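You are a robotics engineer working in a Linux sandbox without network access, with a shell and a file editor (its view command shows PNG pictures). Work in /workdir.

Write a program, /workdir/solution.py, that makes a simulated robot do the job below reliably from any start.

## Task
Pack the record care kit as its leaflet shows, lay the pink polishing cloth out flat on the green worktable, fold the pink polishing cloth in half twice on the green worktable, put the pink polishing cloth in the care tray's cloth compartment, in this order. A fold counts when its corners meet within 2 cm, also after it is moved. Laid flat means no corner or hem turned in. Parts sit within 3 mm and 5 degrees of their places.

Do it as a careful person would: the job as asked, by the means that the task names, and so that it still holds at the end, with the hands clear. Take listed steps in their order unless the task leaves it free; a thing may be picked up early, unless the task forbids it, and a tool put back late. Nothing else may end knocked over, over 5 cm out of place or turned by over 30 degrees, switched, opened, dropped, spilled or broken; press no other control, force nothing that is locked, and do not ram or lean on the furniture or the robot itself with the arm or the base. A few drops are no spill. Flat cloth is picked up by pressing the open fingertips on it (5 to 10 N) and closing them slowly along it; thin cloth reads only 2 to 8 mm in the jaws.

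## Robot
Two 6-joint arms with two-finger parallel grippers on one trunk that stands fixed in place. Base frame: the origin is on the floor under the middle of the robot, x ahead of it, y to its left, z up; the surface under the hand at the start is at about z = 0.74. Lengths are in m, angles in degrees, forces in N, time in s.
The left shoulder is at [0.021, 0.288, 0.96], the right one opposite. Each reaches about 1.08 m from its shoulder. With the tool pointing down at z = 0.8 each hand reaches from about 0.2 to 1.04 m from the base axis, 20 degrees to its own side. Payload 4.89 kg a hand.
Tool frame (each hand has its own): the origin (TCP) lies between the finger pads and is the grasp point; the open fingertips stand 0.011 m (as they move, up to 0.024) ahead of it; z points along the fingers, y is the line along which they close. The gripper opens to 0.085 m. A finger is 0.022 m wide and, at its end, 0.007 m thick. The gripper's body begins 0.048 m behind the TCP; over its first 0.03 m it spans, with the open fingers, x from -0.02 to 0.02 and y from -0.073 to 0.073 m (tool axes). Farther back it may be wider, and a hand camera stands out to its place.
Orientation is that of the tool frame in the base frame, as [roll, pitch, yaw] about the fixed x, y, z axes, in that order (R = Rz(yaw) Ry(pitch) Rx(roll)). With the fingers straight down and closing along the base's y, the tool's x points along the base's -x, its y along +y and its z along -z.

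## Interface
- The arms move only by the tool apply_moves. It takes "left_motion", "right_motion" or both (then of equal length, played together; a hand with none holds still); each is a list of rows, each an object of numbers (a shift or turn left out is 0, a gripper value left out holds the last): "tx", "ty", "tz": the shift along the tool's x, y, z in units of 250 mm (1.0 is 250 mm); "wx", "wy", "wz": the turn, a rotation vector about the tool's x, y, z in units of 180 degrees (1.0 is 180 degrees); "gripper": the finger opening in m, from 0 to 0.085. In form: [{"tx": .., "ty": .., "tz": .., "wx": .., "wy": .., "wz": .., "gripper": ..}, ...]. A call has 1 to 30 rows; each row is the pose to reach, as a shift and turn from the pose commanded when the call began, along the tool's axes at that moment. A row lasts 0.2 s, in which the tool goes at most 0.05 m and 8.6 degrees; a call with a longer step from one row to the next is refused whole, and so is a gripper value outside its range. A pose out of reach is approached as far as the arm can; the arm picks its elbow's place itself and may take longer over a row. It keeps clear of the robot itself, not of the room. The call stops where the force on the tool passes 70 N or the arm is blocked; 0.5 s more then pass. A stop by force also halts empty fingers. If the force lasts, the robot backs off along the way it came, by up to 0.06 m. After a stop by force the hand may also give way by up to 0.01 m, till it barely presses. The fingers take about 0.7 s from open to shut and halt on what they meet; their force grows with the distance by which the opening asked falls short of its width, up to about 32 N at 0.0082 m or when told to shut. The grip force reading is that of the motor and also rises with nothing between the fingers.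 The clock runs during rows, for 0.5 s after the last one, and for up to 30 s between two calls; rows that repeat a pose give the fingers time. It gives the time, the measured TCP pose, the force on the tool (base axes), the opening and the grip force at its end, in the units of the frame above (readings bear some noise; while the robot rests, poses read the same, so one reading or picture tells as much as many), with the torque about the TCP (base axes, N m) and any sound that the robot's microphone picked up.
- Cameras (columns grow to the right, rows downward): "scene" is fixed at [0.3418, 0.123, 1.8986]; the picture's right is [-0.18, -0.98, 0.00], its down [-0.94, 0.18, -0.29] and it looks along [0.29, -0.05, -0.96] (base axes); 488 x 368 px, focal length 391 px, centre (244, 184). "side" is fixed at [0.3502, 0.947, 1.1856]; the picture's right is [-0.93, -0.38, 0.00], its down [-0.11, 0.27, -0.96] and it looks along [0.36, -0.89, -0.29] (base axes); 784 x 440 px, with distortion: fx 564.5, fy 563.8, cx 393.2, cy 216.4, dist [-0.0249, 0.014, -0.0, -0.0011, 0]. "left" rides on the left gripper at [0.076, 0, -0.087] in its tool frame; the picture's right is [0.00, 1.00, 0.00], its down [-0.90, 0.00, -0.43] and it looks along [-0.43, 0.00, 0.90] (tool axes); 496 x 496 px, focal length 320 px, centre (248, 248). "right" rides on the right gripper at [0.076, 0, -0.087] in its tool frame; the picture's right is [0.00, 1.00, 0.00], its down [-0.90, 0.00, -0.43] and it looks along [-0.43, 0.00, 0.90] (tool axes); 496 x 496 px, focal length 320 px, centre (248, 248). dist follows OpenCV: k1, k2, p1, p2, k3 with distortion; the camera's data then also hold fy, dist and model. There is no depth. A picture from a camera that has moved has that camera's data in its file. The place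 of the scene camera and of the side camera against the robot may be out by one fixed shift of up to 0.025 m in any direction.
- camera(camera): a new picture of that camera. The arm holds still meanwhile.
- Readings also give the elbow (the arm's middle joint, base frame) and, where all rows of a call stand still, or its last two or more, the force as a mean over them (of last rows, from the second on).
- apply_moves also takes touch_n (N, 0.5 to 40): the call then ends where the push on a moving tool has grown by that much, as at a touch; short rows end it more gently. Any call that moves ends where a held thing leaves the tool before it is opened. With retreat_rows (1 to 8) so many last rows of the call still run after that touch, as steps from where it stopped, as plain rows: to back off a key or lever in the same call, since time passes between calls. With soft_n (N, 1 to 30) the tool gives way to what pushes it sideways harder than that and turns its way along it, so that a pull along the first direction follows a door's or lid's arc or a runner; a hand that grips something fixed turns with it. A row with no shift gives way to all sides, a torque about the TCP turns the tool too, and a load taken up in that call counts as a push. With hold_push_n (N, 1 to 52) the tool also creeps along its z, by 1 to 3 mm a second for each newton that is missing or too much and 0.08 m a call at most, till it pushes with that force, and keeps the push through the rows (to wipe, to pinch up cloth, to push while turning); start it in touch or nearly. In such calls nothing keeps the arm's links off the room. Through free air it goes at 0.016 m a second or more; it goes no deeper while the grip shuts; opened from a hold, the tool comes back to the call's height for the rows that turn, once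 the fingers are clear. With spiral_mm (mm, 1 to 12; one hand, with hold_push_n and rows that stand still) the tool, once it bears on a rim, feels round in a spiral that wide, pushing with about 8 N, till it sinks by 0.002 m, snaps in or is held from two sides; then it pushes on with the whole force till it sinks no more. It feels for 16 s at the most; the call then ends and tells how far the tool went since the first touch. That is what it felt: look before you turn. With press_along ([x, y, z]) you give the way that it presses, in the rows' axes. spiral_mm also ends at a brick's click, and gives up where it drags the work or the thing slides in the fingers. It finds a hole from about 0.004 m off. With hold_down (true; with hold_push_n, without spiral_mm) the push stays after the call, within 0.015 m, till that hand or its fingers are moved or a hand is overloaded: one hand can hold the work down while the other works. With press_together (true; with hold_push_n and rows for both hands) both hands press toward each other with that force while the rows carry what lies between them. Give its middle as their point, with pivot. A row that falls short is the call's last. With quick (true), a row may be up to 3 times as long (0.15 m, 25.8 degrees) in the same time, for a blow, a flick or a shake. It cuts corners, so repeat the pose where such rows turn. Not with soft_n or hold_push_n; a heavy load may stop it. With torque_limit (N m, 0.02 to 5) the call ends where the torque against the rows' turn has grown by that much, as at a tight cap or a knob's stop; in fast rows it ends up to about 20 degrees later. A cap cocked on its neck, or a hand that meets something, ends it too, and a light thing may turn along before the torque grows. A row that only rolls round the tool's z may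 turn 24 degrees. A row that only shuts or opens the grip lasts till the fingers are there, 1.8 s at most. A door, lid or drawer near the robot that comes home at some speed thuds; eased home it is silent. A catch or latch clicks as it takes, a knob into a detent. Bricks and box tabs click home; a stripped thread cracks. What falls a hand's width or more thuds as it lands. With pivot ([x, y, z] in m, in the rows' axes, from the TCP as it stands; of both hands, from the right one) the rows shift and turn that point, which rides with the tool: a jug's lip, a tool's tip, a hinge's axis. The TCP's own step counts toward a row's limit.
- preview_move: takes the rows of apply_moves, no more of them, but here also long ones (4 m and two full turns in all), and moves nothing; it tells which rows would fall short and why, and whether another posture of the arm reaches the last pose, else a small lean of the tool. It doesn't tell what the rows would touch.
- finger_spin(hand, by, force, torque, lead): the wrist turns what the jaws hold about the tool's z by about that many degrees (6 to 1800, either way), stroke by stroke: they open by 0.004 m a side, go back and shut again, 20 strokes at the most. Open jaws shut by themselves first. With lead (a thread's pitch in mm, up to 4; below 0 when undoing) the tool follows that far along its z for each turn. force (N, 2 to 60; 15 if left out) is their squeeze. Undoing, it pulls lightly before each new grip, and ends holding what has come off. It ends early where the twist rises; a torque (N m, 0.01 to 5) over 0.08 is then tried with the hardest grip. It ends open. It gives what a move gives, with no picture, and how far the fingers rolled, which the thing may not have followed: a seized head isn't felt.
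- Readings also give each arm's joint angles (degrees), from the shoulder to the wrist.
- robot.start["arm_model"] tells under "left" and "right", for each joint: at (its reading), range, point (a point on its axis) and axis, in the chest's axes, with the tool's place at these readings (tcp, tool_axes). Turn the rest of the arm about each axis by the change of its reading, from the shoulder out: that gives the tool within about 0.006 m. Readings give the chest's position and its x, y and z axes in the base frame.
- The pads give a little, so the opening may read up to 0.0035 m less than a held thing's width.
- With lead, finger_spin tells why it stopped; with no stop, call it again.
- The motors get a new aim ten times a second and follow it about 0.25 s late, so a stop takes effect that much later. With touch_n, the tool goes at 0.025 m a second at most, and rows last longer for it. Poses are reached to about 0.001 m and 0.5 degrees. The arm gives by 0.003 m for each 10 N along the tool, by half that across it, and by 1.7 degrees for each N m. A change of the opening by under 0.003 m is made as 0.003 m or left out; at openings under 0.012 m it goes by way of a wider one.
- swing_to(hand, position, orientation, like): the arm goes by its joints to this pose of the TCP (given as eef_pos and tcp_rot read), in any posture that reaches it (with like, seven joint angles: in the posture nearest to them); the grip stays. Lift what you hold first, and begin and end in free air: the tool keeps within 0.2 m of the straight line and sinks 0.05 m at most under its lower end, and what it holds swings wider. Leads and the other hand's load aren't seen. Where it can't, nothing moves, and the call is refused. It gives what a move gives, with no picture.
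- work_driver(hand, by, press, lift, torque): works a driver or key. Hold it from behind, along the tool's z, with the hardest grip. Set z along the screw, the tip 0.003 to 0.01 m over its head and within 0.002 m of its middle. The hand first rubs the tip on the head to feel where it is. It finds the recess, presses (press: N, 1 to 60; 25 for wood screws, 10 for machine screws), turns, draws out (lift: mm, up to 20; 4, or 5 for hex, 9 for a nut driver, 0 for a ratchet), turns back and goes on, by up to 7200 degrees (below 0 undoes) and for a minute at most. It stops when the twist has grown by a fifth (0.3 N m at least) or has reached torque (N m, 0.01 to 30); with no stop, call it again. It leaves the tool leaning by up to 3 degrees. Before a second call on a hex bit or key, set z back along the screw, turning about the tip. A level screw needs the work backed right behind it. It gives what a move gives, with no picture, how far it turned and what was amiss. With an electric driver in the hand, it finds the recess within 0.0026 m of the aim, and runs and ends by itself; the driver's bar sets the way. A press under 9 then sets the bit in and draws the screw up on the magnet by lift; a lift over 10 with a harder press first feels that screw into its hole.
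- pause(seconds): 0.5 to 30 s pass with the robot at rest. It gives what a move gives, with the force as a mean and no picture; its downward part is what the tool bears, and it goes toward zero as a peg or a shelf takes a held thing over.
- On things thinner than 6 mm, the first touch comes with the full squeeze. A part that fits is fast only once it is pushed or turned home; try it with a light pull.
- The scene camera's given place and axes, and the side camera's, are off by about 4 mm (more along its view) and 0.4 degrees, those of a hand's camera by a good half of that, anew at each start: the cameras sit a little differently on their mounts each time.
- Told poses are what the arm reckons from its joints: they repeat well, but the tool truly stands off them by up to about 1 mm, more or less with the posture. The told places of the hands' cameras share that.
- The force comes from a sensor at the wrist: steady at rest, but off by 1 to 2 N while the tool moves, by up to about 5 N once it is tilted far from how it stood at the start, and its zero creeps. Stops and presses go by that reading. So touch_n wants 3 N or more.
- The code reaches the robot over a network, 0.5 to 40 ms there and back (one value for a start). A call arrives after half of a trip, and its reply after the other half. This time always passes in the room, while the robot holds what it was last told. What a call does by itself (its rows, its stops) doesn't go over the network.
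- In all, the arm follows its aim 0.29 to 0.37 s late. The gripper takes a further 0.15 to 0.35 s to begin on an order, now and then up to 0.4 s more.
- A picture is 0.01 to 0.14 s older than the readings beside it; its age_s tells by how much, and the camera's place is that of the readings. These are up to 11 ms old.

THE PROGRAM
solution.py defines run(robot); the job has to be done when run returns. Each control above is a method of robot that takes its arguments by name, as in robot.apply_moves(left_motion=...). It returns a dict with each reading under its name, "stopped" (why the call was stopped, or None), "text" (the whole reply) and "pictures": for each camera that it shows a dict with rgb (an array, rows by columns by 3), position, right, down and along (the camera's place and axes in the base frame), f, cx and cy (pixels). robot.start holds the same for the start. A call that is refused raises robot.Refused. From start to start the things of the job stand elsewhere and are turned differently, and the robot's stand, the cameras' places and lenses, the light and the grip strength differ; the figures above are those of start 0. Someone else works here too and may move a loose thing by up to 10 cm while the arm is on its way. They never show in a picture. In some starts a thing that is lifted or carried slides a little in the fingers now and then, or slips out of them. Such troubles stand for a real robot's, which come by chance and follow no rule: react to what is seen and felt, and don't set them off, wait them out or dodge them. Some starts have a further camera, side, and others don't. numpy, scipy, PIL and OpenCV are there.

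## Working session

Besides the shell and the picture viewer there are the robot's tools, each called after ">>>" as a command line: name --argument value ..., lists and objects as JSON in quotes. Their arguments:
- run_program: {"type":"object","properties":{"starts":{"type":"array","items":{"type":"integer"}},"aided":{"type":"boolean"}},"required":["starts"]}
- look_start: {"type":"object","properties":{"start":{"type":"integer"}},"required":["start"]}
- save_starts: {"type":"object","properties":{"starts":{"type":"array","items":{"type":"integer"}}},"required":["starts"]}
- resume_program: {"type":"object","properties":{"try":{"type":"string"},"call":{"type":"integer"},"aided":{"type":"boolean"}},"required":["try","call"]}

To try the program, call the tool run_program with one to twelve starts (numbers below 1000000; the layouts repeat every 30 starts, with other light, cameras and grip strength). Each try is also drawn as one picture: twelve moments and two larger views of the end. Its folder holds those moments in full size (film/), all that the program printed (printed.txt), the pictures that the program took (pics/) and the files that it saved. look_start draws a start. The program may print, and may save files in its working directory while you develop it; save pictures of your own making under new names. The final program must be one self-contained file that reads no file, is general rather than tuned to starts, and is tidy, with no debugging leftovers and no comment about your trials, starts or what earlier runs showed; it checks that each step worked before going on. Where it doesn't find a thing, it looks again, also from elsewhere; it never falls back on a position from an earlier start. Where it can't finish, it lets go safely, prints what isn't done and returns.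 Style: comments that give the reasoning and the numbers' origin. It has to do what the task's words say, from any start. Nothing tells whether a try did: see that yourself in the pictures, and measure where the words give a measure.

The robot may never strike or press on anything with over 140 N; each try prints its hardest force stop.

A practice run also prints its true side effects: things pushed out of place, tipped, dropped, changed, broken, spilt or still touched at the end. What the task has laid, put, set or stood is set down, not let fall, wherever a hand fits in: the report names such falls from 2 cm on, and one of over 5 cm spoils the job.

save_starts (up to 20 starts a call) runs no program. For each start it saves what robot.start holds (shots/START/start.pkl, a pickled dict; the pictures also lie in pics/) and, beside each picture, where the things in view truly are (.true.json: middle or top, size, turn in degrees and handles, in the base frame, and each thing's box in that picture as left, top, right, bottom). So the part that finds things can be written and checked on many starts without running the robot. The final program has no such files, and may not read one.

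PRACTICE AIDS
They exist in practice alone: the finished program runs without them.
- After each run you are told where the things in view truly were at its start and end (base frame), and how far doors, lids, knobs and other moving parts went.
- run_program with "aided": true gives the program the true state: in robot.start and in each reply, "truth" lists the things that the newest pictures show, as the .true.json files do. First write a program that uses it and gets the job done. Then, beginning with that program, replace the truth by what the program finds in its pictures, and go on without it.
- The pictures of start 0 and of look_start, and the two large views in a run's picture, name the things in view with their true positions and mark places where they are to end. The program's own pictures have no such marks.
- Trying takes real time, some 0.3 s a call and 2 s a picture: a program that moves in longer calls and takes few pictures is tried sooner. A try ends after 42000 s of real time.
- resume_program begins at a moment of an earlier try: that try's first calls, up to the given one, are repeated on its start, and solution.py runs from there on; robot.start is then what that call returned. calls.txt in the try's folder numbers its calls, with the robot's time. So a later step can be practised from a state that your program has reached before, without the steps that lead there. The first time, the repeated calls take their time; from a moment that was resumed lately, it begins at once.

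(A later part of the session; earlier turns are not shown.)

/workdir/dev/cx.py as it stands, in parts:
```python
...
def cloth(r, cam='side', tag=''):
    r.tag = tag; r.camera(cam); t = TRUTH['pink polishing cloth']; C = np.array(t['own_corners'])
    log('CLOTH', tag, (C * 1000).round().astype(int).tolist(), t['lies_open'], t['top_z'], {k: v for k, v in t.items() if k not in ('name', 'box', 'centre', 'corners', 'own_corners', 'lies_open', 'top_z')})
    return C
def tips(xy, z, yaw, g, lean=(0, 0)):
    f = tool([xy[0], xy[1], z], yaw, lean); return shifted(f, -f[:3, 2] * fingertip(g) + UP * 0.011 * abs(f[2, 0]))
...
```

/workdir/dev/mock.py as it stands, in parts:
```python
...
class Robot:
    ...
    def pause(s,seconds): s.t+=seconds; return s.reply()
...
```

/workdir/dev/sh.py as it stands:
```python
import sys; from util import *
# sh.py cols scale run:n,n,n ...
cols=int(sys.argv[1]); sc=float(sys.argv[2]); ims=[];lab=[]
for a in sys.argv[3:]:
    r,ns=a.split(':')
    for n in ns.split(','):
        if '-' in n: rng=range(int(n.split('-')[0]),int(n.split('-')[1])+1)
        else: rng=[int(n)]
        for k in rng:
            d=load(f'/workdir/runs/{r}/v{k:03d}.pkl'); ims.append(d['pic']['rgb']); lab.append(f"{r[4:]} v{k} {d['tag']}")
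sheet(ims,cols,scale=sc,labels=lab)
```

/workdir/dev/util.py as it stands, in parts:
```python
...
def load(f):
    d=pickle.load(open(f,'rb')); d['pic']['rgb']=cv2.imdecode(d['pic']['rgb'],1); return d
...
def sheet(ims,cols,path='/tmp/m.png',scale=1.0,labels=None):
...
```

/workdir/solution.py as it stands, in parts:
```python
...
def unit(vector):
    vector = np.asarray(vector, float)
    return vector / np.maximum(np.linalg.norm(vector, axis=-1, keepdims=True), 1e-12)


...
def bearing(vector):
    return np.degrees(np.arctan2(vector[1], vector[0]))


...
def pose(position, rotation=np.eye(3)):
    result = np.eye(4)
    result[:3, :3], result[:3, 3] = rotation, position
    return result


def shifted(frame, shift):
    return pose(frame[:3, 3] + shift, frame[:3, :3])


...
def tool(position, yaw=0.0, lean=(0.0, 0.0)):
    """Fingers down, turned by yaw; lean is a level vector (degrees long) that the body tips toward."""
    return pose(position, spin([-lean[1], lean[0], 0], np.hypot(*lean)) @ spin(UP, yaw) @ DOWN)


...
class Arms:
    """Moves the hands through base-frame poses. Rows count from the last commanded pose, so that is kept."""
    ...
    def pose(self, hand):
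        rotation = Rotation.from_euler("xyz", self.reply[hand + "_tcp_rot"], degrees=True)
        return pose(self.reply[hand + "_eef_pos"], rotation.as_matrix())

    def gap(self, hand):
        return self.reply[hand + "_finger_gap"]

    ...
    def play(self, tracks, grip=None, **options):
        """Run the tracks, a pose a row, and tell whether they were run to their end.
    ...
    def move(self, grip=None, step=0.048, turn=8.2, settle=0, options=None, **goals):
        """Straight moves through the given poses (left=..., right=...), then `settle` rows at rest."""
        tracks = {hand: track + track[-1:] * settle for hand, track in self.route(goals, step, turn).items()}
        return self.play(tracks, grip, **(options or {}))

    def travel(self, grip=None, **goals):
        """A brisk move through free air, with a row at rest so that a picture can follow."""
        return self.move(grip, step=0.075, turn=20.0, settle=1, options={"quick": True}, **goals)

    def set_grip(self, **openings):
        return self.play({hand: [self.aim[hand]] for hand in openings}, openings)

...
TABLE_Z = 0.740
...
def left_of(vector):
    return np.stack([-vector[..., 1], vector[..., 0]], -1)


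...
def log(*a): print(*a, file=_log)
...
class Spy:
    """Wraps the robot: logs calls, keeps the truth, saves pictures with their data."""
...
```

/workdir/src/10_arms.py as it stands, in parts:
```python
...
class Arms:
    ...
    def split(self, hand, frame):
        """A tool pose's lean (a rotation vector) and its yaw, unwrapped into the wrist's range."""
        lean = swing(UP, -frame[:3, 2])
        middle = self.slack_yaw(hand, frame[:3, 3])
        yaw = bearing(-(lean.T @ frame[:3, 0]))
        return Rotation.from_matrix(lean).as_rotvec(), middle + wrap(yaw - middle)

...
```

```bash
cd /workdir && cat src/50_bench.py src/60_outline.py; cat dev/shim.py dev/p1.py dev/build.sh
```

```text
# ------------------------------------------------------------------------------------------------
# What is known of the bench
# ------------------------------------------------------------------------------------------------

SAFE_Z = 0.89                       # the TCP's height at which shut fingers pass over the tall bottle
PARKED = {"left": tool([0.40, 0.60, 1.05]), "right": tool([0.42, -0.45, 1.05])}
TRAY_MET = 0.35                     # a true fit meets about 0.7 of the tray's borders, a false one under 0.2


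def overlook(point, height, yaw=0.0, lean=12.0):
    """A tool pose whose camera is that high over the table and has the point clear of the fingers."""
    frame = tool(np.zeros(3), yaw, lean * toward(yaw))
    eye = np.array([*(np.asarray(point)[:2] - 0.03 * height * toward(yaw)), TABLE_Z + height])
    return shifted(frame, eye - apply(frame, CAMERA_IN_TOOL[:3, 3]))


@functools.lru_cache(maxsize=None)
def hand_points(opening):
    """Points over the gripper, its camera and the wrist, for clearance checks; the first 60 are on a fingertip."""
    weights = np.array([np.prod(np.where(list(itertools.product((0, 1), repeat=3)), mix, 1 - np.array(mix)), 1)
                        for mix in itertools.product((0, 0.33, 0.67, 1), (0, 0.25, 0.5, 0.75, 1), (0, 0.5, 1))])
    camera = [(x, y, z) for z in (-0.072, -0.125) for x in (0.04, 0.10) for y in (-0.028, 0.028)]
    wrist = [(x, y, z) for z in (-0.16, -0.30) for x in (-0.06, 0.06) for y in (-0.06, 0.06)]
    return np.vstack([weights @ block for block in [*hand_blocks(opening), np.array(camera), np.array(wrist)]])


class Bench:
    """The tray and the parts as last seen, and the cameras that see them."""

    def __init__(self, robot):
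        self.robot = robot
        self.arms = Arms(robot)
        self.mount = {hand: np.eye(4) for hand in HANDS}
        self.tray = None
        self.loose = {}             # part -> frame
        self.packed = []
        self.wide_views = []

    def look(self, hand):
        picture = self.robot.camera(camera=hand)["pictures"][hand]
        return View(picture, self.mount[hand], self.arms.gap(hand))

    def view_from(self, hand, frame):
        """Go there over the top of everything, and take a picture."""
        here = self.arms.aim[hand]
        way = [at_height(here, SAFE_Z)] if here[2, 3] < SAFE_Z - 0.005 else []
        self.arms.travel(**{hand: way + [frame]})
        return self.look(hand)

    def places(self):
        return {**self.loose, **{part: self.tray @ part.pocket for part in self.packed}}

    def clearance(self, points, but=None):
        """The least distance of these points from the parts and the tray."""
        local = apply(inverse(self.tray), points)
        foam, cloth = (outside(size, local - [x, 0, 0]) for x, size in (FOAM_BAY, CLOTH_BAY))
        walls = np.maximum(outside(TRAY_SIZE, local), -np.minimum(foam, cloth))
        least = min(block_distance(across, local[:, 2] - top).min()
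                    for across, top in ((walls, TRAY_TOP), (foam, FOAM_TOP), (cloth, POCKET_FLOOR)))
        for part, frame in self.places().items():
            near = points[dist(points, part.middle(frame)) < np.hypot(part.radius, part.height / 2) + 0.03]
            if part is not but and len(near):
                least = min(least, part.distance(apply(inverse(frame), near)).min())
        return least

    def without_parts(self, view, extra=()):
        """A copy of the view in which the known parts block the sight."""
        other = copy.copy(view)
        other.clear = view.clear.copy()
        for part, frame in [*self.places().items(), *extra]:
            other.hide(apply(frame, part.edge))
        return other

    def track_tray(self, views, held=()):
        """Bring the tray's place up to date, searching if it has been moved; False if it isn't to be seen."""
        def fit_from(frame):
            self.tray = frame
            return refine_tray(frame, [self.without_parts(view, held) for view in views], self.packed)[::2]

        before = self.tray
        fits = [] if before is None else [fit_from(before)]
        if not fits or fits[0][1] < 1.5 * TRAY_MET:
            fits.append(fit_from(search_tray(views, self.packed, before)))
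        frame, met = max(fits, key=lambda fit: fit[1])
        # In deep shade few borders are met; then it does if the search comes out at the old place.
        seen = met > TRAY_MET or (before is not None and dist(fits[1][0][:3, 3], before[:3, 3]) < 0.003)
        self.tray = frame if seen else before
        return seen

    def calibrate(self, hand, far_views):
        """A hand camera sits some millimetres off its told place, more than the pockets' 1 mm of play.

        Seen from three sides, the tray gives its own place and the camera's seat together.
        """
        for _ in range(3):
            middle = apply(self.tray, [FOAM_BAY[0], 0, 0])[:2]
            slack = self.arms.slack_yaw(hand, middle)
            views = [self.view_from(hand, tool([*(middle + 0.04 * toward(slack + yaw)), z], slack + yaw))
                     for yaw, z in ((-100, 0.90), (5, 0.95), (110, 0.89))]
            frame, mount, met = refine_tray(self.tray, views + far_views, self.packed, mount=self.mount[hand])
            if min(refine_tray(frame, [view], self.packed, reaches=(2,))[2] for view in views) > TRAY_MET:
                self.tray, self.mount[hand] = frame, mount
                return
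            # The views disagree, so the tray was moved meanwhile.
            for view in views + far_views:
                view.frame = view.told @ self.mount[hand]
            far_views = [self.view_from(hand, overlook(middle, 0.42))]
            self.track_tray(far_views)
        raise GiveUp("the tray could not be measured")

    def overview(self, round_number=0):
        """Views of the right half of the table from high up; each further round stands elsewhere."""
        offset = 0.07 * toward(137 * round_number) * (round_number > 0)
        middle = np.array([0.53, -0.20]) if self.tray is None else self.tray[:2, 3] - [0.08, 0]
        spots = [middle + offset + [0, y] for y in (-0.14, 0.03, 0.20, 0.37)[:3 + (round_number > 0)]]
        spots.sort(key=lambda spot: spot[1] * np.sign(middle[1] - self.arms.aim["right"][1, 3] + 1e-6))
        self.wide_views = [self.view_from("right", overlook(spot, 0.42)) for spot in spots]
        return self.wide_views

    def take_stock(self):
        """Find the tray, calibrate the right camera on it and find the parts."""
        self.arms.travel(grip={hand: WIDE_OPEN for hand in HANDS}, left=PARKED["left"],
                         right=overlook([0.53, -0.34], 0.42))
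        for round_number in range(4):
            views = self.overview(round_number)
            if self.track_tray(views):
                self.calibrate("right", views)
                self.loose = search_parts(KIT, views, self.tray, {})
                return
        raise GiveUp("the tray was not found")

    def recheck(self, views):
        """Drop what these views should show and don't, and look in them for what is missing."""
        for part, frame in list(self.loose.items()):
            shown = [view for view in views if view.sees(view.project(apply(frame, part.edge))).mean() > 0.8]
            if shown:
                score, frame = slide(part, [frame], shown, square_of_shifts(0.004, 0.001))[0]
                if likeness(part, frame, shown)[0] < DOUBTFUL:
                    del self.loose[part]
        missing = [part for part in KIT if part not in self.places()]
        if missing:
            self.loose.update(search_parts(missing, views, self.tray, self.places()))

    def is_seated(self, part, views):
        """Whether the views show the part down in its pocket; one on the rim stands 10 mm higher."""
        home = self.tray @ part.pocket
        frame = refine(part.seated, home, views, (0, 1) if part.round else (0, 1, 5), (4, 3, 2))
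        return (dist(frame[:3, 3], home[:3, 3]) < 0.0025 and turn_between(frame, home) < 4
                and likeness(part.seated, frame, views)[0] > DOUBTFUL)

    def hunt(self, part):
        """Search the table and the tray for a lost part, from new places each time."""
        for round_number in range(4):
            views = self.overview(round_number)
            self.track_tray(views)
            self.recheck(views)
            if part not in self.loose:
                self.loose.update(search_parts([part], views, self.tray, self.places(), on_tray=True))
            if part in self.loose:
                return
        raise GiveUp(f"the {part.name} was not found")


# ------------------------------------------------------------------------------------------------
# Seeing the cloth
# ------------------------------------------------------------------------------------------------

# tip: where its two flanks meet; out: its bisector, pointing off the cloth; merit: 1 for a true, flat corner.
Corner = collections.namedtuple("Corner", "tip out merit")


def left_of(vector):
    return np.stack([-vector[..., 1], vector[..., 0]], -1)


class Outline:
    """The outline of the pink cloth in a view, as points 1 mm apart, anticlockwise on a level plane.

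    The cloth is plain, and neither hems nor layers show on it, so all is read from this outline.
    """

    def __init__(self, view, pixels, z):
        points = view.on_plane(pixels, z)[:, :2]
        self.area = cv2.contourArea(points.astype(np.float32), oriented=True)
        order = slice(None, None, 1 if self.area > 0 else -1)
        points, self.area = points[order], abs(self.area)
        real = view.sample(cv2.erode(view.clear, np.ones((7, 7)), borderValue=0), pixels[order]) > 0.99
        points = ndimage.gaussian_filter1d(points, 1.0, axis=0, mode="wrap")
        run = np.concatenate([[0], np.cumsum(dist(points[1:], points[:-1]))])
        marks = np.arange(0, run[-1], 0.001)
        self.points = np.column_stack([np.interp(marks, run, values) for values in points.T])
        self.real = np.interp(marks, run, real) > 0.99      # false along the fingers and the picture's border
        self.middle = (self.points.min(0) + self.points.max(0)) / 2

    @classmethod
    def find(cls, view, z=TABLE_Z + 0.002):
        """The largest pink patch in the view, or None. The kit's red and purple parts are far smaller."""
        red, green, blue = np.moveaxis(view.smooth + 10, -1, 0)
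        pink = (red > 1.3 * green) & (blue > 0.95 * green) & (red > 1.15 * blue) & (view.clear > 0)
        pink = ndimage.binary_opening(ndimage.binary_fill_holes(pink), iterations=1)
        borders, _ = cv2.findContours(pink.astype(np.uint8), cv2.RETR_EXTERNAL, cv2.CHAIN_APPROX_NONE)
        outlines = [cls(view, border[:, 0].astype(float), z) for border in borders if len(border) > 100]
        return max((outline for outline in outlines if outline.area > 0.003), key=lambda o: o.area, default=None)

    def flank(self, index, way, length=30):
        """The straight line that leaves that point, as (a point on it, its direction, how far it wavers)."""
        points = self.points.take(index + way * np.arange(5, length), 0, mode="wrap")
        middle = points.mean(0)
        direction = np.linalg.svd(points - middle, full_matrices=False)[2][0]
        direction *= np.sign(direction @ (points[-1] - points[0]))
        return middle, direction, ((points - middle) @ left_of(direction)).std()

    def corners(self):
        """The pointed places, best first. Square, sharp ones with straight flanks are most likely true corners."""
        back, ahead = (unit(np.roll(self.points, shift, 0) - self.points) for shift in (18, -18))
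        bend = np.degrees(np.arctan2((left_of(-back) * ahead).sum(1), (-back * ahead).sum(1)))
        seen = ndimage.minimum_filter1d(self.real, 41, mode="wrap")
        found = []
        for index in np.flatnonzero((bend == ndimage.maximum_filter1d(bend, 31, mode="wrap")) & (bend > 35) & seen):
            (p, a, waver_a), (q, b, waver_b) = self.flank(index, -1), self.flank(index, 1)
            angle, out = angle_between(a, b), -unit(a + b)
            near = self.points.take(index + np.arange(-10, 11), 0, mode="wrap")
            tip = near[(near @ out).argmax()]
            blunt = 0.02
            if 30 < angle < 150:
                crossing = p + a * ((q - p) @ left_of(b)) / (a @ left_of(b))
                blunt = dist(crossing, tip)
                tip = crossing if blunt < 0.005 else tip
            doubt = ((angle - 90) / 18) ** 2 + (blunt / 0.005) ** 2 + ((waver_a + waver_b) / 0.0015) ** 2
            found.append(Corner(tip, out, 1 / (1 + doubt)))
        return sorted(found, key=lambda corner: -corner.merit)

    def quad(self):
        """The four outermost points, anticlockwise, for a cloth that lies as a rectangle."""
        box = cv2.boxPoints(cv2.minAreaRect((1000 * self.points).astype(np.float32)))
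        outward = toward(bearing(box[1] - box[0]) + 45 + 90 * np.arange(4)).T
        tips = self.points[(self.points @ outward.T).argmax(0)]
        return tips + 0.0015 * outward       # blur rounds off that much



# ---- development shim (not part of the final program)
import time as _time, pickle as _pickle, os as _os
np.set_printoptions(precision=4, suppress=True, linewidth=220)
_log = open('log.txt', 'w', buffering=1)
def log(*a): print(*a, file=_log)
TRUTH = {}
class Spy:
    """Wraps the robot: logs calls, keeps the truth, saves pictures with their data."""
    def __init__(s, robot):
        s._r = robot; s.Refused = robot.Refused; s.n = 0; s.t0 = _time.time(); s.tag = ''
        s.start = dict(robot.start); s.note(robot.start); s.last = s.start; s.calls = 0
        if 'left_eef_pos' not in s.start:
            s.start.update(robot.pause(seconds=0.5))
        if 'arm_model' not in s.start:
            s.start['arm_model'] = {'left': {'point': [[0.06, 0.42, 0]]}, 'right': {'point': [[0.06, -0.42, 0]]}}
        s.meta = []
    def note(s, r):
        for t in r.get('truth', []) or []: TRUTH[t['name']] = t
    def camera(s, camera):
        r = s._r.camera(camera=camera); s.note(r); s.calls += 1
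        p = r['pictures'][camera]; s.n += 1
        _pickle.dump(dict(pic={k: (cv2.imencode('.png', v)[1] if k == 'rgb' else v) for k, v in p.items()}, camera=camera, truth=r.get('truth'), all=dict(TRUTH), tag=s.tag,
                          last={k: v for k, v in s.last.items() if k not in ('pictures', 'truth', 'text')}), open('v%03d.pkl' % s.n, 'wb'))
        log(' [%d] pic v%03d' % (s.calls, s.n), camera, s.tag)
        return r
    def preview_move(s, **kw):
        r = s._r.preview_move(**kw); s.calls += 1
        if any('fall short' in k for k in r): log(' [%d] preview' % s.calls, r['text'].replace('\n', ' | ')[:300])
        return r
    def __getattr__(s, name):
        f = getattr(s._r, name)
        def call(**kw):
            t0 = _time.time(); r = f(**kw); s.last = r; s.calls += 1
            hs = [h for h in HANDS if h + '_motion' in kw] or HANDS
            n = len(kw.get(hs[0] + '_motion', []))
            log(' [%d]' % s.calls, name[:5], n, {k: v for k, v in kw.items() if 'motion' not in k} or '', 'real %.0f/%.0f' % (_time.time() - t0, _time.time() - s.t0), 't', r.get('time'), r['stopped'] or '',
                *[(h[0], r[h + '_eef_pos'], r[h + '_tcp_rot'], r[h + '_ft_force'], r[h + '_finger_gap']) for h in hs],
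                *[l for l in r['text'].split('\n') if not l.startswith(('time', 'left', 'right', 'chest', 'truth'))])
            return r
        return call
trace(Packer, 'pack', 'pick', 'insert', 'set_down', 'all_seated', 'look_over', enter=True)
trace(Bench, 'hunt', 'calibrate', 'take_stock', enter=True)
trace(Packer, 'choose_grasp', 'carry', 'confirm'); trace(Bench, 'is_seated'); trace(None, 'search_parts')
_tt = Bench.track_tray
def _tt2(self, *a):
    r = _tt(self, *a); t = TRUTH.get('record care tray')
    if t and self.tray is not None:
        e = (self.tray[:2, 3] - t['centre'][:2]) * 1000
        if not r or np.hypot(*e) > 2.2: log('  TRAYOFF', r, e.round(1))
    return r
Bench.track_tray = _tt2
_fa = fit_at
def fit_at(part, *a):
    r = _fa(part, *a); t = TRUTH.get(TN[part.name])
    log('  fit', part.name, '%.2f' % r[0], _short(r[1]), *([((part.middle(r[1]) - t['centre']) * 1000).round(1), t['tilt']] if t else [])); return r
_lh = Packer.look_at_held
def _lh2(self, view):
    old = self.held; _lh(self, view); t = TRUTH.get(TN[self.part.name]); H = self.arms.pose('right'); m = self.part.middle
    log('  HELD', self.part.name, 'change', ((m(self.held) - m(old)) * 1000).round(1), '%.1f' % turn_between(old, self.held), *(['true', ((apply(inverse(H), t['centre']) - m(old)) * 1000).round(1), t['tilt']] if t else []))
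    _pickle.dump(old, open('held%03d.pkl' % SPY[0].n, 'wb'))
Packer.look_at_held = _lh2
def run(robot):
    r = Spy(robot); SPY.append(r); bench = Bench(r)
    try:
        bench.take_stock(); _pickle.dump(bench.mount, open('mount.pkl', 'wb'))
        Packer(bench).pack_all()
    except GiveUp as e: log('GIVEUP', e)
    except Exception:
        import traceback; log('CRASH', traceback.format_exc())
    r.camera('scene'); report_parts()
#!/bin/bash
cd /workdir; cat $(ls src/*.py | grep -v 90_run) dev/shim.py dev/trace.py "$@" > solution.py
```

>>> resume_program --try "023_start18" --call 36 --aided true

```text
start 18: the program ran to its end; ended at 78 s after 22 calls; force stops 0; side effects: none; picture: runs/026_start18/film.png
truly, at the start (base frame, m): record care tray middle [0.577, -0.2, 0.761], turned -90.0 degrees; blue cleaner bottle middle [0.342, -0.064, 0.796], turned 169.0 degrees; orange cleaner bottle middle [0.43, -0.385, 0.776], turned -93.0 degrees; yellow stylus brush middle [0.456, -0.088, 0.774], turned -86.0 degrees; silver record weight middle [0.357, 0.027, 0.767], turned 42.0 degrees; black stylus scale middle [0.365, -0.433, 0.758], turned -65.0 degrees; walnut record brush middle [0.365, -0.24, 0.765], turned -94.0 degrees; green bubble level middle [0.365, -0.125, 0.76], turned -91.0 degrees; brass spindle adapter middle [0.43, -0.31, 0.765], turned -88.0 degrees; red stylus box middle [0.43, -0.148, 0.762], turned -85.0 degrees; purple stylus gel pot middle [0.433, -0.232, 0.762], turned -95.0 degrees; pink polishing cloth middle [0.684, 0.341, 0.757], its own corners [[0.651, 0.445, 0.741], [0.697, 0.396, 0.748], [0.798, 0.308, 0.741], [0.592, 0.284, 0.741]], 34% lying open; green worktable top [0.62, -0.18, 0.74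], turned -90.0 degrees; care tray's cloth compartment top [0.577, -0.079, 0.755], turned -90.0 degrees; beige work board middle [0.505, -0.2, 0.744], turned -90.0 degrees
truly, at the end (base frame, m): record care tray middle [0.577, -0.2, 0.761], turned -90.0 degrees; blue cleaner bottle middle [0.342, -0.064, 0.796], turned 169.0 degrees; orange cleaner bottle middle [0.43, -0.385, 0.776], turned -93.0 degrees; yellow stylus brush middle [0.456, -0.088, 0.774], turned -86.0 degrees; silver record weight middle [0.357, 0.027, 0.767], turned 42.0 degrees; black stylus scale middle [0.365, -0.433, 0.758], turned -65.0 degrees; green bubble level middle [0.365, -0.125, 0.76], turned -91.0 degrees; brass spindle adapter middle [0.43, -0.31, 0.765], turned -88.0 degrees; red stylus box middle [0.43, -0.148, 0.762], turned -85.0 degrees; purple stylus gel pot middle [0.433, -0.232, 0.762], turned -95.0 degrees; pink polishing cloth middle [0.445, 0.165, 0.75], its own corners [[0.402, 0.198, 0.744], [0.503, 0.151, 0.768], [0.398, 0.223, 0.743], [0.416, 0.231, 0.741]], 22% lying open; green worktable top [0.62, -0.18, 0.74], turned -90.0 degrees; care tray's cloth compartment top [0.577, -0.079, 0.755], turned -90.0 degrees; beige work board middle [0.505, -0.2, 0.744], turned -90.0 degrees
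```

```bash
cd /workdir && grep -E "CLOTH|PINCH|SCOOP|LOOK|pic" runs/026_start18/log.txt | cut -c1-230; cd dev; python sh.py 4 0.6 026_start18:1-10
```

```text
 [1] pic v001 right 
LOOK  [[666, 171], [632, 291], [379, 212], [415, 104]] sides [125. 265. 115. 259.] area 0.0332 True
PINCH True {'left': 0.0013, 'right': 0.0016}
 [6] pic v002 left pinched2
CLOTH pinched2 [[619, 267, 742], [620, 270, 740], [395, 213, 744], [412, 223, 741]] 0.45 0.771 {}
 [7] pic v003 right 
CLOTH  [[619, 267, 742], [620, 270, 740], [395, 213, 744], [412, 223, 741]] 0.45 0.771 {}
 [9] pic v004 side mid
CLOTH mid [[512, 227, 812], [595, 171, 741], [395, 214, 744], [412, 224, 741]] 0.32 0.842 {}
 [11] pic v005 side end
CLOTH end [[410, 193, 755], [501, 148, 770], [395, 219, 744], [413, 226, 741]] 0.21 0.786 {}
 [12] pic v006 left 
CLOTH  [[410, 193, 755], [501, 148, 770], [395, 219, 744], [413, 226, 741]] 0.21 0.786 {}
 [13] pic v007 right 
CLOTH  [[410, 193, 755], [501, 148, 771], [395, 219, 744], [413, 226, 741]] 0.21 0.786 {}
 [15] pic v008 left open
CLOTH open [[406, 190, 756], [501, 150, 769], [398, 223, 744], [416, 229, 741]] 0.21 0.789 {}
 [19] pic v009 right fold2
CLOTH fold2 [[402, 198, 744], [503, 151, 768], [398, 223, 743], [416, 231, 741]] 0.22 0.783 {}
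 [20] pic v010 side 
CLOTH  [[402, 198, 744], [503, 151, 768], [398, 223, 743], [416, 231, 741]] 0.22 0.783 {}
 [21] pic v011 right fold2
LOOK fold2 [[501, 105], [489, 235], [371, 199], [390, 104]] sides [131. 124.  97. 110.] area 0.0143 True
```

View /tmp/m.png

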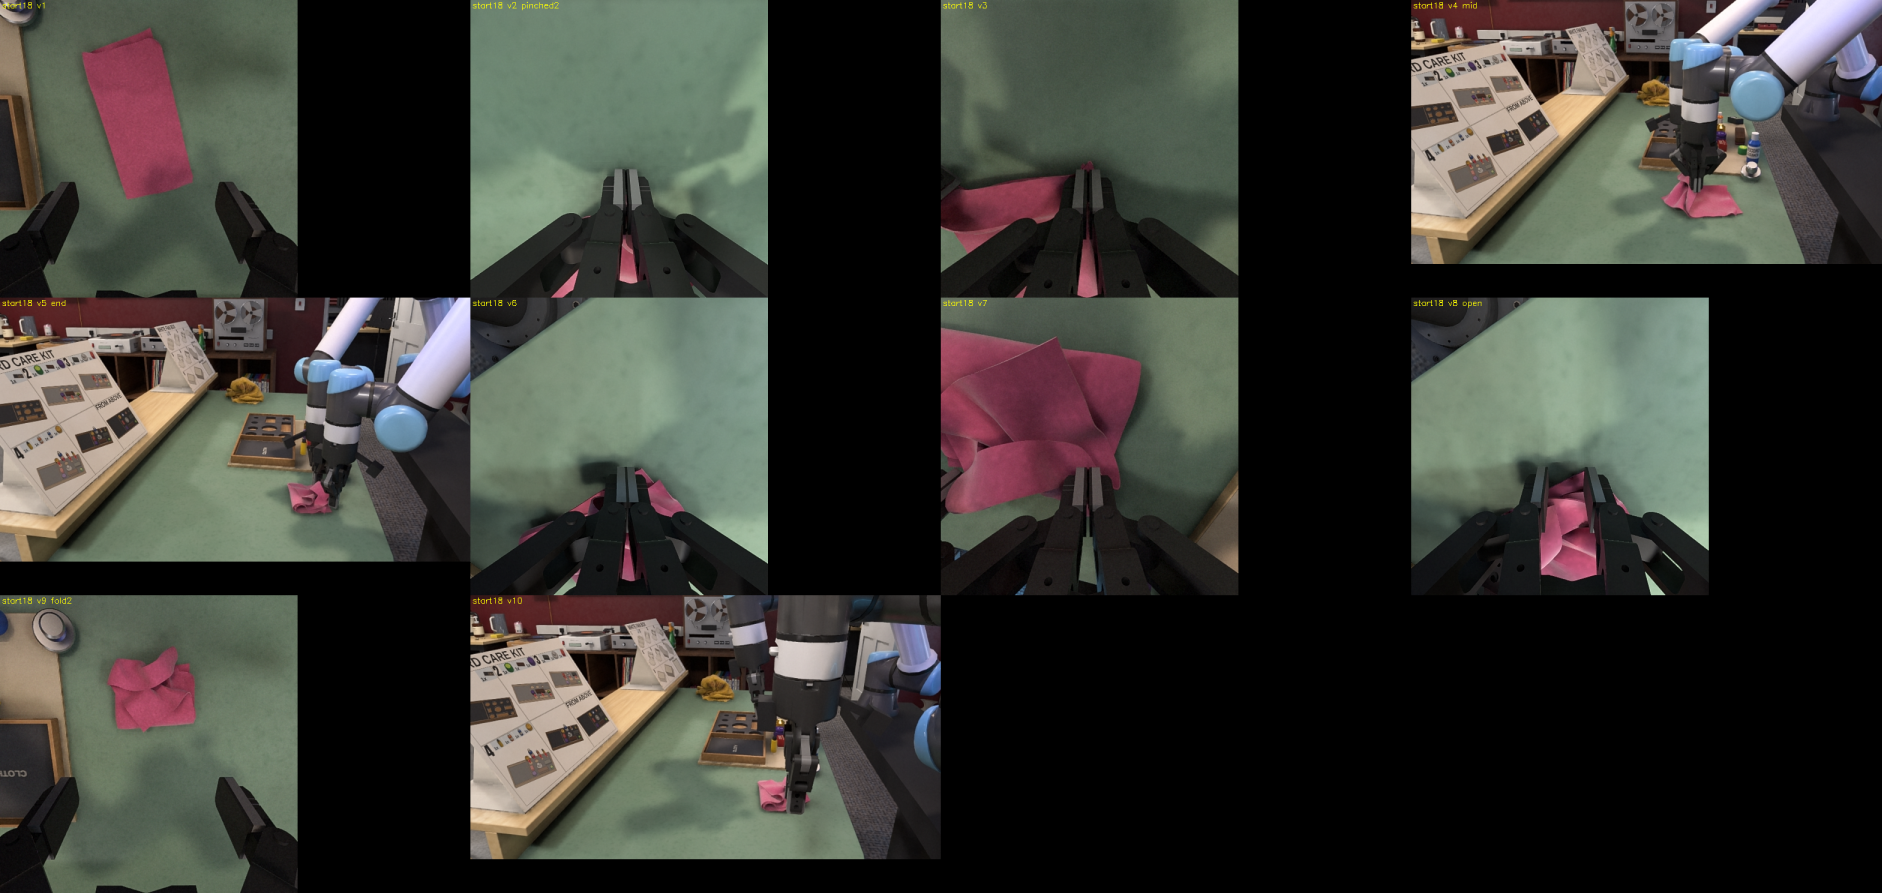

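```bash
cd /workdir && cat > dev/x8.py <<'EOF'
def scoop3(a, h, edge, out, depth=0.025, outside=0.008, roll=4, force=12, still=True, step=0.008, flip=False):
    g = depth + outside; inner = edge - out * depth; yaw = bearing(out) + (90 if flip else -90)
    def at(dz):
        return tips(inner + out * g / 2, TABLE_Z + dz + (g / 2 + 0.004) * np.sin(np.radians(roll)), yaw, g, roll * out)
    a.move(grip={h: g}, **{h: [at(0.06), at(0.03)]}); a.play({h: [at(dz) for dz in (0.015, 0.005, -0.001, -0.001)]})
    a.play({h: [a.aim[h]] * 3}, hold_push_n=force)
    gs = [g] + ([float(v) for v in np.arange(g - step, 0.0119, -step)] if step else []); P = a.aim[h]
    k = 1.0 if still else 0.0
    tr = [shifted(P, [*-k * out * (g - v) / 2, 0]) for v in gs] + [shifted(P, [*-k * out * (g - 0.006) / 2, 0])]
    a.play({h: tr}, {h: gs + [0.0]}, hold_push_n=force)
    if a.gap(h) > 0.005: log('again'); a.play({h: [a.aim[h]] * 2}, {h: [None, 0.0]}, hold_push_n=force)
    return a.gap(h) > 0.0007
def check(r, a, h, name):
    z = a.pose(h)[2, 3]; P = a.aim[h]; g = a.gap(h)
    a.move(**{h: shifted(P, [0, 0, 0.04])}); C = cloth(r, h, name); log('TRIAL', name, 'gap', g, a.gap(h), 'z', z, 'corner z', C[:, 2]); cloth(r, 'side', name)
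    a.move(step=0.02, **{h: shifted(P, [0, 0, 0.004])}); a.set_grip(**{h: 0.04}); a.move(**{h: shifted(P, [0, 0, 0.05])})
    return cloth(r, h, 'after')
def run(robot):
    r = Spy(robot); a = Arms(r); r.last = robot.pause(seconds=0.5); C = cloth(r)
    a.travel(right=tool([0.5, -0.1, 1.0]))
    for n, kw in enumerate([dict(), dict(still=False), dict(roll=0, force=25), dict(roll=8), dict(roll=2, force=20, depth=0.035, still=False, step=0), dict(roll=4, force=8, depth=0.016, still=False)]):
        i, j, k = (0, 1, 3) if n % 2 == 0 else (2, 3, 1)
        along = unit((C[i] - C[k])[:2]); out = left_of(along); out = out * np.sign(out[1])
        tip = along * min(C[i, :2] @ along, C[j, :2] @ along) + out * max(C[i, :2] @ out, C[j, :2] @ out)
        scoop3(a, 'left', tip - 0.018 * along, out, **kw); C = check(r, a, 'left', str(n))
EOF
dev/build.sh dev/cx.py dev/x8.py && python -m py_compile solution.py && echo ok
```

```text
ok
```

>>> resume_program --try "023_start18" --call 36 --aided true

```text
start 18: the program ran to its end; ended at 132 s after 70 calls; force stops 0; side effects: none; picture: runs/027_start18/film.png
truly, at the start (base frame, m): record care tray middle [0.577, -0.2, 0.761], turned -90.0 degrees; blue cleaner bottle middle [0.342, -0.064, 0.796], turned 169.0 degrees; orange cleaner bottle middle [0.43, -0.385, 0.776], turned -93.0 degrees; yellow stylus brush middle [0.456, -0.088, 0.774], turned -86.0 degrees; silver record weight middle [0.357, 0.027, 0.767], turned 42.0 degrees; black stylus scale middle [0.365, -0.433, 0.758], turned -65.0 degrees; walnut record brush middle [0.365, -0.24, 0.765], turned -94.0 degrees; green bubble level middle [0.365, -0.125, 0.76], turned -91.0 degrees; brass spindle adapter middle [0.43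, -0.31, 0.765], turned -88.0 degrees; red stylus box middle [0.43, -0.148, 0.762], turned -85.0 degrees; purple stylus gel pot middle [0.433, -0.232, 0.762], turned -95.0 degrees; pink polishing cloth middle [0.684, 0.341, 0.757], its own corners [[0.651, 0.445, 0.741], [0.697, 0.396, 0.748], [0.798, 0.308, 0.741], [0.592, 0.284, 0.741]], 34% lying open; green worktable top [0.62, -0.18, 0.74], turned -90.0 degrees; care tray's cloth compartment top [0.577, -0.079, 0.755], turned -90.0 degrees; beige work board middle [0.505, -0.2, 0.744], turned -90.0 degrees
truly, at the end (base frame, m): record care tray middle [0.577, -0.2, 0.761], turned -90.0 degrees; blue cleaner bottle middle [0.342, -0.064, 0.796], turned 169.0 degrees; orange cleaner bottle middle [0.43, -0.385, 0.776], turned -93.0 degrees; yellow stylus brush middle [0.456, -0.088, 0.774], turned -86.0 degrees; silver record weight middle [0.357, 0.027, 0.767], turned 42.0 degrees; black stylus scale middle [0.365, -0.433, 0.758], turned -65.0 degrees; walnut record brush middle [0.365, -0.24, 0.765], turned -94.0 degrees; green bubble level middle [0.365, -0.125, 0.76], turned -91.0 degrees; brass spindle adapter middle [0.43, -0.31, 0.765], turned -88.0 degrees; red stylus box middle [0.43, -0.148, 0.762], turned -85.0 degrees; purple stylus gel pot middle [0.433, -0.232, 0.762], turned -95.0 degrees; pink polishing cloth middle [0.52, 0.241, 0.743], its own corners [[0.65, 0.301, 0.752], [0.637, 0.291, 0.741], [0.39, 0.295, 0.742], [0.414, 0.309, 0.741]], 51% lying open; green worktable top [0.62, -0.18, 0.74], turned -90.0 degrees; care tray's cloth compartment top [0.577, -0.079, 0.755], turned -90.0 degrees; beige work board middle [0.505, -0.2, 0.744], turned -90.0 degrees
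```

```bash
cd /workdir && grep -E "TRIAL|again|CLOTH (after| )" runs/027_start18/log.txt | cut -c1-200; cd dev; python sh.py 6 0.45 027_start18:2-19
```

```text
CLOTH  [[633, 292, 741], [623, 293, 741], [384, 214, 745], [400, 224, 741]] 0.51 0.756 {}
TRIAL 0 gap 0.0016 0.0016 z 0.7663 corner z [0.794 0.741 0.744 0.741]
CLOTH after [[655, 263, 744], [627, 290, 741], [386, 217, 744], [415, 251, 741]] 0.49 0.773 {}
TRIAL 1 gap 0.002 0.0023 z 0.7656 corner z [0.742 0.741 0.744 0.781]
CLOTH after [[648, 271, 742], [623, 291, 741], [379, 234, 745], [411, 261, 741]] 0.5 0.769 {}
TRIAL 2 gap 0.0023 0.0016 z 0.768 corner z [0.76  0.741 0.744 0.741]
CLOTH after [[644, 285, 741], [633, 284, 741], [384, 240, 744], [416, 267, 741]] 0.49 0.761 {}
TRIAL 3 gap 0.002 0.002 z 0.7655 corner z [0.741 0.741 0.743 0.791]
CLOTH after [[641, 286, 741], [627, 286, 741], [377, 261, 744], [403, 290, 741]] 0.51 0.758 {}
again
TRIAL 4 gap 0.0076 0.0023 z 0.7662 corner z [0.804 0.767 0.744 0.741]
CLOTH after [[644, 295, 769], [630, 293, 744], [391, 276, 744], [416, 302, 741]] 0.49 0.772 {}
TRIAL 5 gap 0.0023 0.0023 z 0.7659 corner z [0.751 0.741 0.743 0.779]
CLOTH after [[650, 301, 752], [637, 291, 741], [390, 295, 742], [414, 309, 741]] 0.51 0.76 {}
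```

View /tmp/m.png

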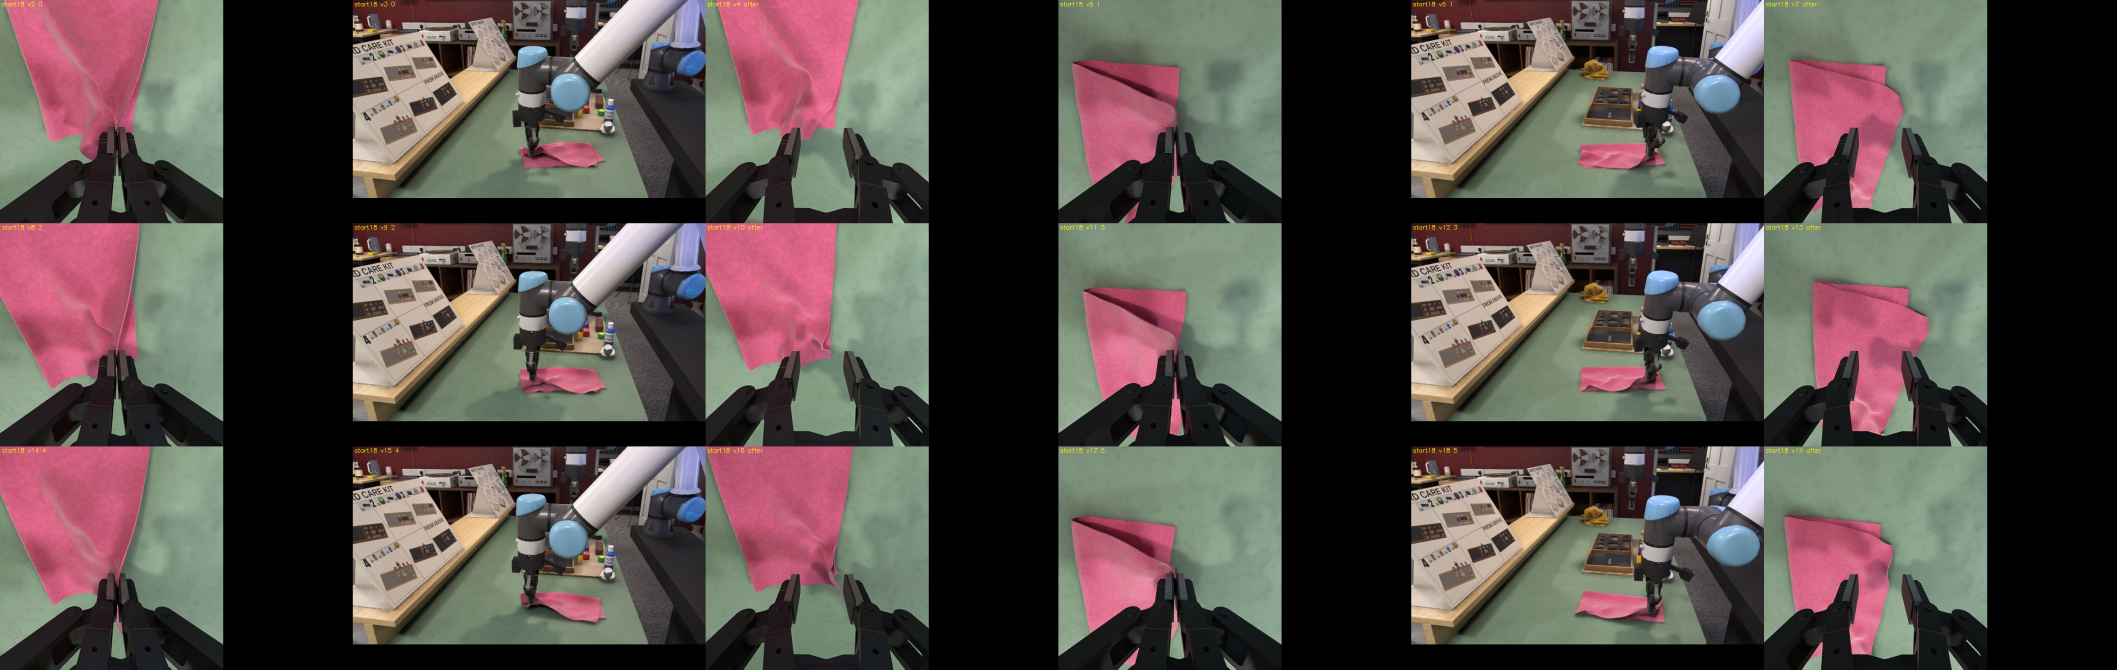

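```bash
cd /workdir && cat > dev/x9.py <<'EOF'
def scoop4(r, a, h, edge, out, depth=0.03, outside=0.006, roll=4, force=12):
    g = depth + outside; inner = edge - out * depth; yaw = bearing(out) - 90
    def at(dz):
        return tips(inner + out * g / 2, TABLE_Z + dz + (g / 2 + 0.004) * np.sin(np.radians(roll)), yaw, g, roll * out)
    a.move(grip={h: g}, **{h: [at(0.06), at(0.03)]}); a.play({h: [at(dz) for dz in (0.015, 0.005, -0.001, -0.001)]})
    a.play({h: [a.aim[h]] * 4}, hold_push_n=force); cloth(r, h, 'down')
    for v in (0.024, 0.012, 0.0):
        a.play({h: [a.aim[h]] * 2}, {h: [None, v]}, hold_push_n=force); cloth(r, h, str(v))
    P = a.aim[h]
    a.move(**{h: shifted(P, [0, 0, 0.04])}); cloth(r, h, 'up')
    a.move(step=0.02, **{h: shifted(P, [0, 0, 0.004])}); a.set_grip(**{h: 0.04}); a.move(**{h: shifted(P, [0, 0, 0.03])})
    return cloth(r, h, 'after')
def run(robot):
    r = Spy(robot); a = Arms(r); r.last = robot.pause(seconds=0.5); C = cloth(r)
    a.travel(right=tool([0.5, -0.1, 1.0]))
    for s, kw in [(0.25, dict(roll=10)), (0.55, dict(roll=2, force=25)), (0.4, dict(roll=0, force=40))]:
        along = unit((C[1] - C[2])[:2]); out = left_of(along)
        e = C[1, :2] + s * (C[2] - C[1])[:2]
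        C = scoop4(r, a, 'left', e, out, **kw)
EOF
dev/build.sh dev/cx.py dev/x9.py && python -m py_compile solution.py && echo ok; cat dev/sh.py
```

```text
ok
import sys; from util import *
# sh.py cols scale run:n,n,n ...
cols=int(sys.argv[1]); sc=float(sys.argv[2]); ims=[];lab=[]
for a in sys.argv[3:]:
    r,ns=a.split(':')
    for n in ns.split(','):
        if '-' in n: rng=range(int(n.split('-')[0]),int(n.split('-')[1])+1)
        else: rng=[int(n)]
        for k in rng:
            d=load(f'/workdir/runs/{r}/v{k:03d}.pkl'); ims.append(d['pic']['rgb']); lab.append(f"{r[4:]} v{k} {d['tag']}")
sheet(ims,cols,scale=sc,labels=lab)
```

>>> resume_program --try "023_start18" --call 36 --aided true

```text
start 18: the program ran to its end; ended at 107 s after 51 calls; force stops 0; side effects: none; picture: runs/028_start18/film.png
truly, at the start (base frame, m): record care tray middle [0.577, -0.2, 0.761], turned -90.0 degrees; blue cleaner bottle middle [0.342, -0.064, 0.796], turned 169.0 degrees; orange cleaner bottle middle [0.43, -0.385, 0.776], turned -93.0 degrees; yellow stylus brush middle [0.456, -0.088, 0.774], turned -86.0 degrees; silver record weight middle [0.357, 0.027, 0.767], turned 42.0 degrees; black stylus scale middle [0.365, -0.433, 0.758], turned -65.0 degrees; walnut record brush middle [0.365, -0.24, 0.765], turned -94.0 degrees; green bubble level middle [0.365, -0.125, 0.76], turned -91.0 degrees; brass spindle adapter middle [0.43, -0.31, 0.765], turned -88.0 degrees; red stylus box middle [0.43, -0.148, 0.762], turned -85.0 degrees; purple stylus gel pot middle [0.433, -0.232, 0.762], turned -95.0 degrees; pink polishing cloth middle [0.684, 0.341, 0.757], its own corners [[0.651, 0.445, 0.741], [0.697, 0.396, 0.748], [0.798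, 0.308, 0.741], [0.592, 0.284, 0.741]], 34% lying open; green worktable top [0.62, -0.18, 0.74], turned -90.0 degrees; care tray's cloth compartment top [0.577, -0.079, 0.755], turned -90.0 degrees; beige work board middle [0.505, -0.2, 0.744], turned -90.0 degrees
truly, at the end (base frame, m): record care tray middle [0.577, -0.2, 0.761], turned -90.0 degrees; blue cleaner bottle middle [0.342, -0.064, 0.796], turned 169.0 degrees; yellow stylus brush middle [0.456, -0.088, 0.774], turned -86.0 degrees; silver record weight middle [0.357, 0.027, 0.767], turned 42.0 degrees; black stylus scale middle [0.365, -0.433, 0.758], turned -65.0 degrees; walnut record brush middle [0.365, -0.24, 0.765], turned -94.0 degrees; green bubble level middle [0.365, -0.125, 0.76], turned -91.0 degrees; brass spindle adapter middle [0.43, -0.31, 0.765], turned -88.0 degrees; red stylus box middle [0.43, -0.148, 0.762], turned -85.0 degrees; purple stylus gel pot middle [0.433, -0.232, 0.762], turned -95.0 degrees; pink polishing cloth middle [0.513, 0.236, 0.744], its own corners [[0.582, 0.339, 0.741], [0.572, 0.337, 0.741], [0.382, 0.246, 0.744], [0.397, 0.257, 0.741]], 47% lying open; green worktable top [0.62, -0.18, 0.74], turned -90.0 degrees; care tray's cloth compartment top [0.577, -0.079, 0.755], turned -90.0 degrees; beige work board middle [0.505, -0.2, 0.744], turned -90.0 degrees
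```

```bash
cd /workdir && grep -E "apply.*hold_push" runs/028_start18/log.txt | cut -c1-210; cat > dev/crop.py <<'EOF'
import sys; from util import *
# crop.py cols scale x0 y0 x1 y1 run:n,n-m
cols=int(sys.argv[1]); sc=float(sys.argv[2]); x0,y0,x1,y1=map(int,sys.argv[3:7]); ims=[];lab=[]
for a in sys.argv[7:]:
    r,ns=a.split(':')
    for n in ns.split(','):
        rng=range(int(n.split('-')[0]),int(n.split('-')[1])+1) if '-' in n else [int(n)]
        for k in rng:
            d=load(f'/workdir/runs/{r}/v{k:03d}.pkl'); im=d['pic']['rgb'][y0:y1,x0:x1]; ims.append((255*(im/255.)**0.7).astype('uint8')); lab.append(f"{r[4:]} v{k} {d['tag']}")
sheet(ims,cols,scale=sc,labels=lab)
EOF
cd dev; python crop.py 6 1.5 130 170 350 380 028_start18:2-19
```

```text
 [5] apply 4 {'hold_push_n': 12} real 6/34 t 61.8  ('l', [0.5658, 0.2662, 0.7665], [-170.6, 0.0, -161.8], [-2.1, 1.2, 11.3], 0.036)
 [7] apply 2 {'hold_push_n': 12} real 12/47 t 63.3  ('l', [0.5654, 0.2671, 0.7668], [-170.7, 0.1, -161.6], [-3.7, 3.4, 11.2], 0.0248)
 [9] apply 2 {'hold_push_n': 12} real 15/63 t 65.0  ('l', [0.5659, 0.2666, 0.7663], [-170.5, 0.0, -161.5], [-2.6, 3.1, 11.7], 0.0121)
 [11] apply 2 {'hold_push_n': 12} real 76/141 t 70.9  ('l', [0.5661, 0.2663, 0.7662], [-169.9, -0.2, -161.5], [-1.7, 1.8, 11.7], 0.0072)
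 [21] apply 4 {'hold_push_n': 25} real 19/249 t 81.6  ('l', [0.498, 0.2435, 0.7642], [-177.8, 0.1, -161.4], [-3.3, 0.5, 24.4], 0.0367)
 [23] apply 2 {'hold_push_n': 25} real 21/272 t 83.2  ('l', [0.4993, 0.2422, 0.7651], [-177.1, 0.2, -161.5], [-1.2, -3.6, 25.8], 0.0252)
 [25] apply 2 {'hold_push_n': 25} real 27/299 t 84.9  ('l', [0.4994, 0.2427, 0.7655], [-177.4, 0.2, -161.6], [-12.5, -2.0, 52.8], 0.0124)
 [27] apply 2 {'hold_push_n': 25} real 31/331 t 87.0  ('l', [0.4985, 0.2435, 0.766], [-177.6, 0.1, -161.5], [1.2, 0.0, 7.6], 0.0023)
 [37] apply 4 {'hold_push_n': 40} real 20/442 t 96.1  ('l', [0.5075, 0.284, 0.7622], [179.0, 0.2, -158.3], [-5.1, 5.1, 35.4], 0.04)
 [39] apply 2 {'hold_push_n': 40} real 22/465 t 98.2  ('l', [0.5069, 0.286, 0.764], [178.7, 0.3, -158.3], [-7.7, 10.2, 38.9], 0.0265)
 [41] apply 2 {'hold_push_n': 40} real 34/500 t 100.8  ('l', [0.5069, 0.286, 0.7644], [179.1, 0.3, -158.2], [-6.8, 12.2, 38.1], 0.0167)
 [43] apply 2 {'hold_push_n': 40} real 16/517 t 102.2  ('l', [0.5087, 0.2842, 0.7664], [179.8, 1.0, -158.1], [-13.8, 7.1, 61.1], 0.0049)
```

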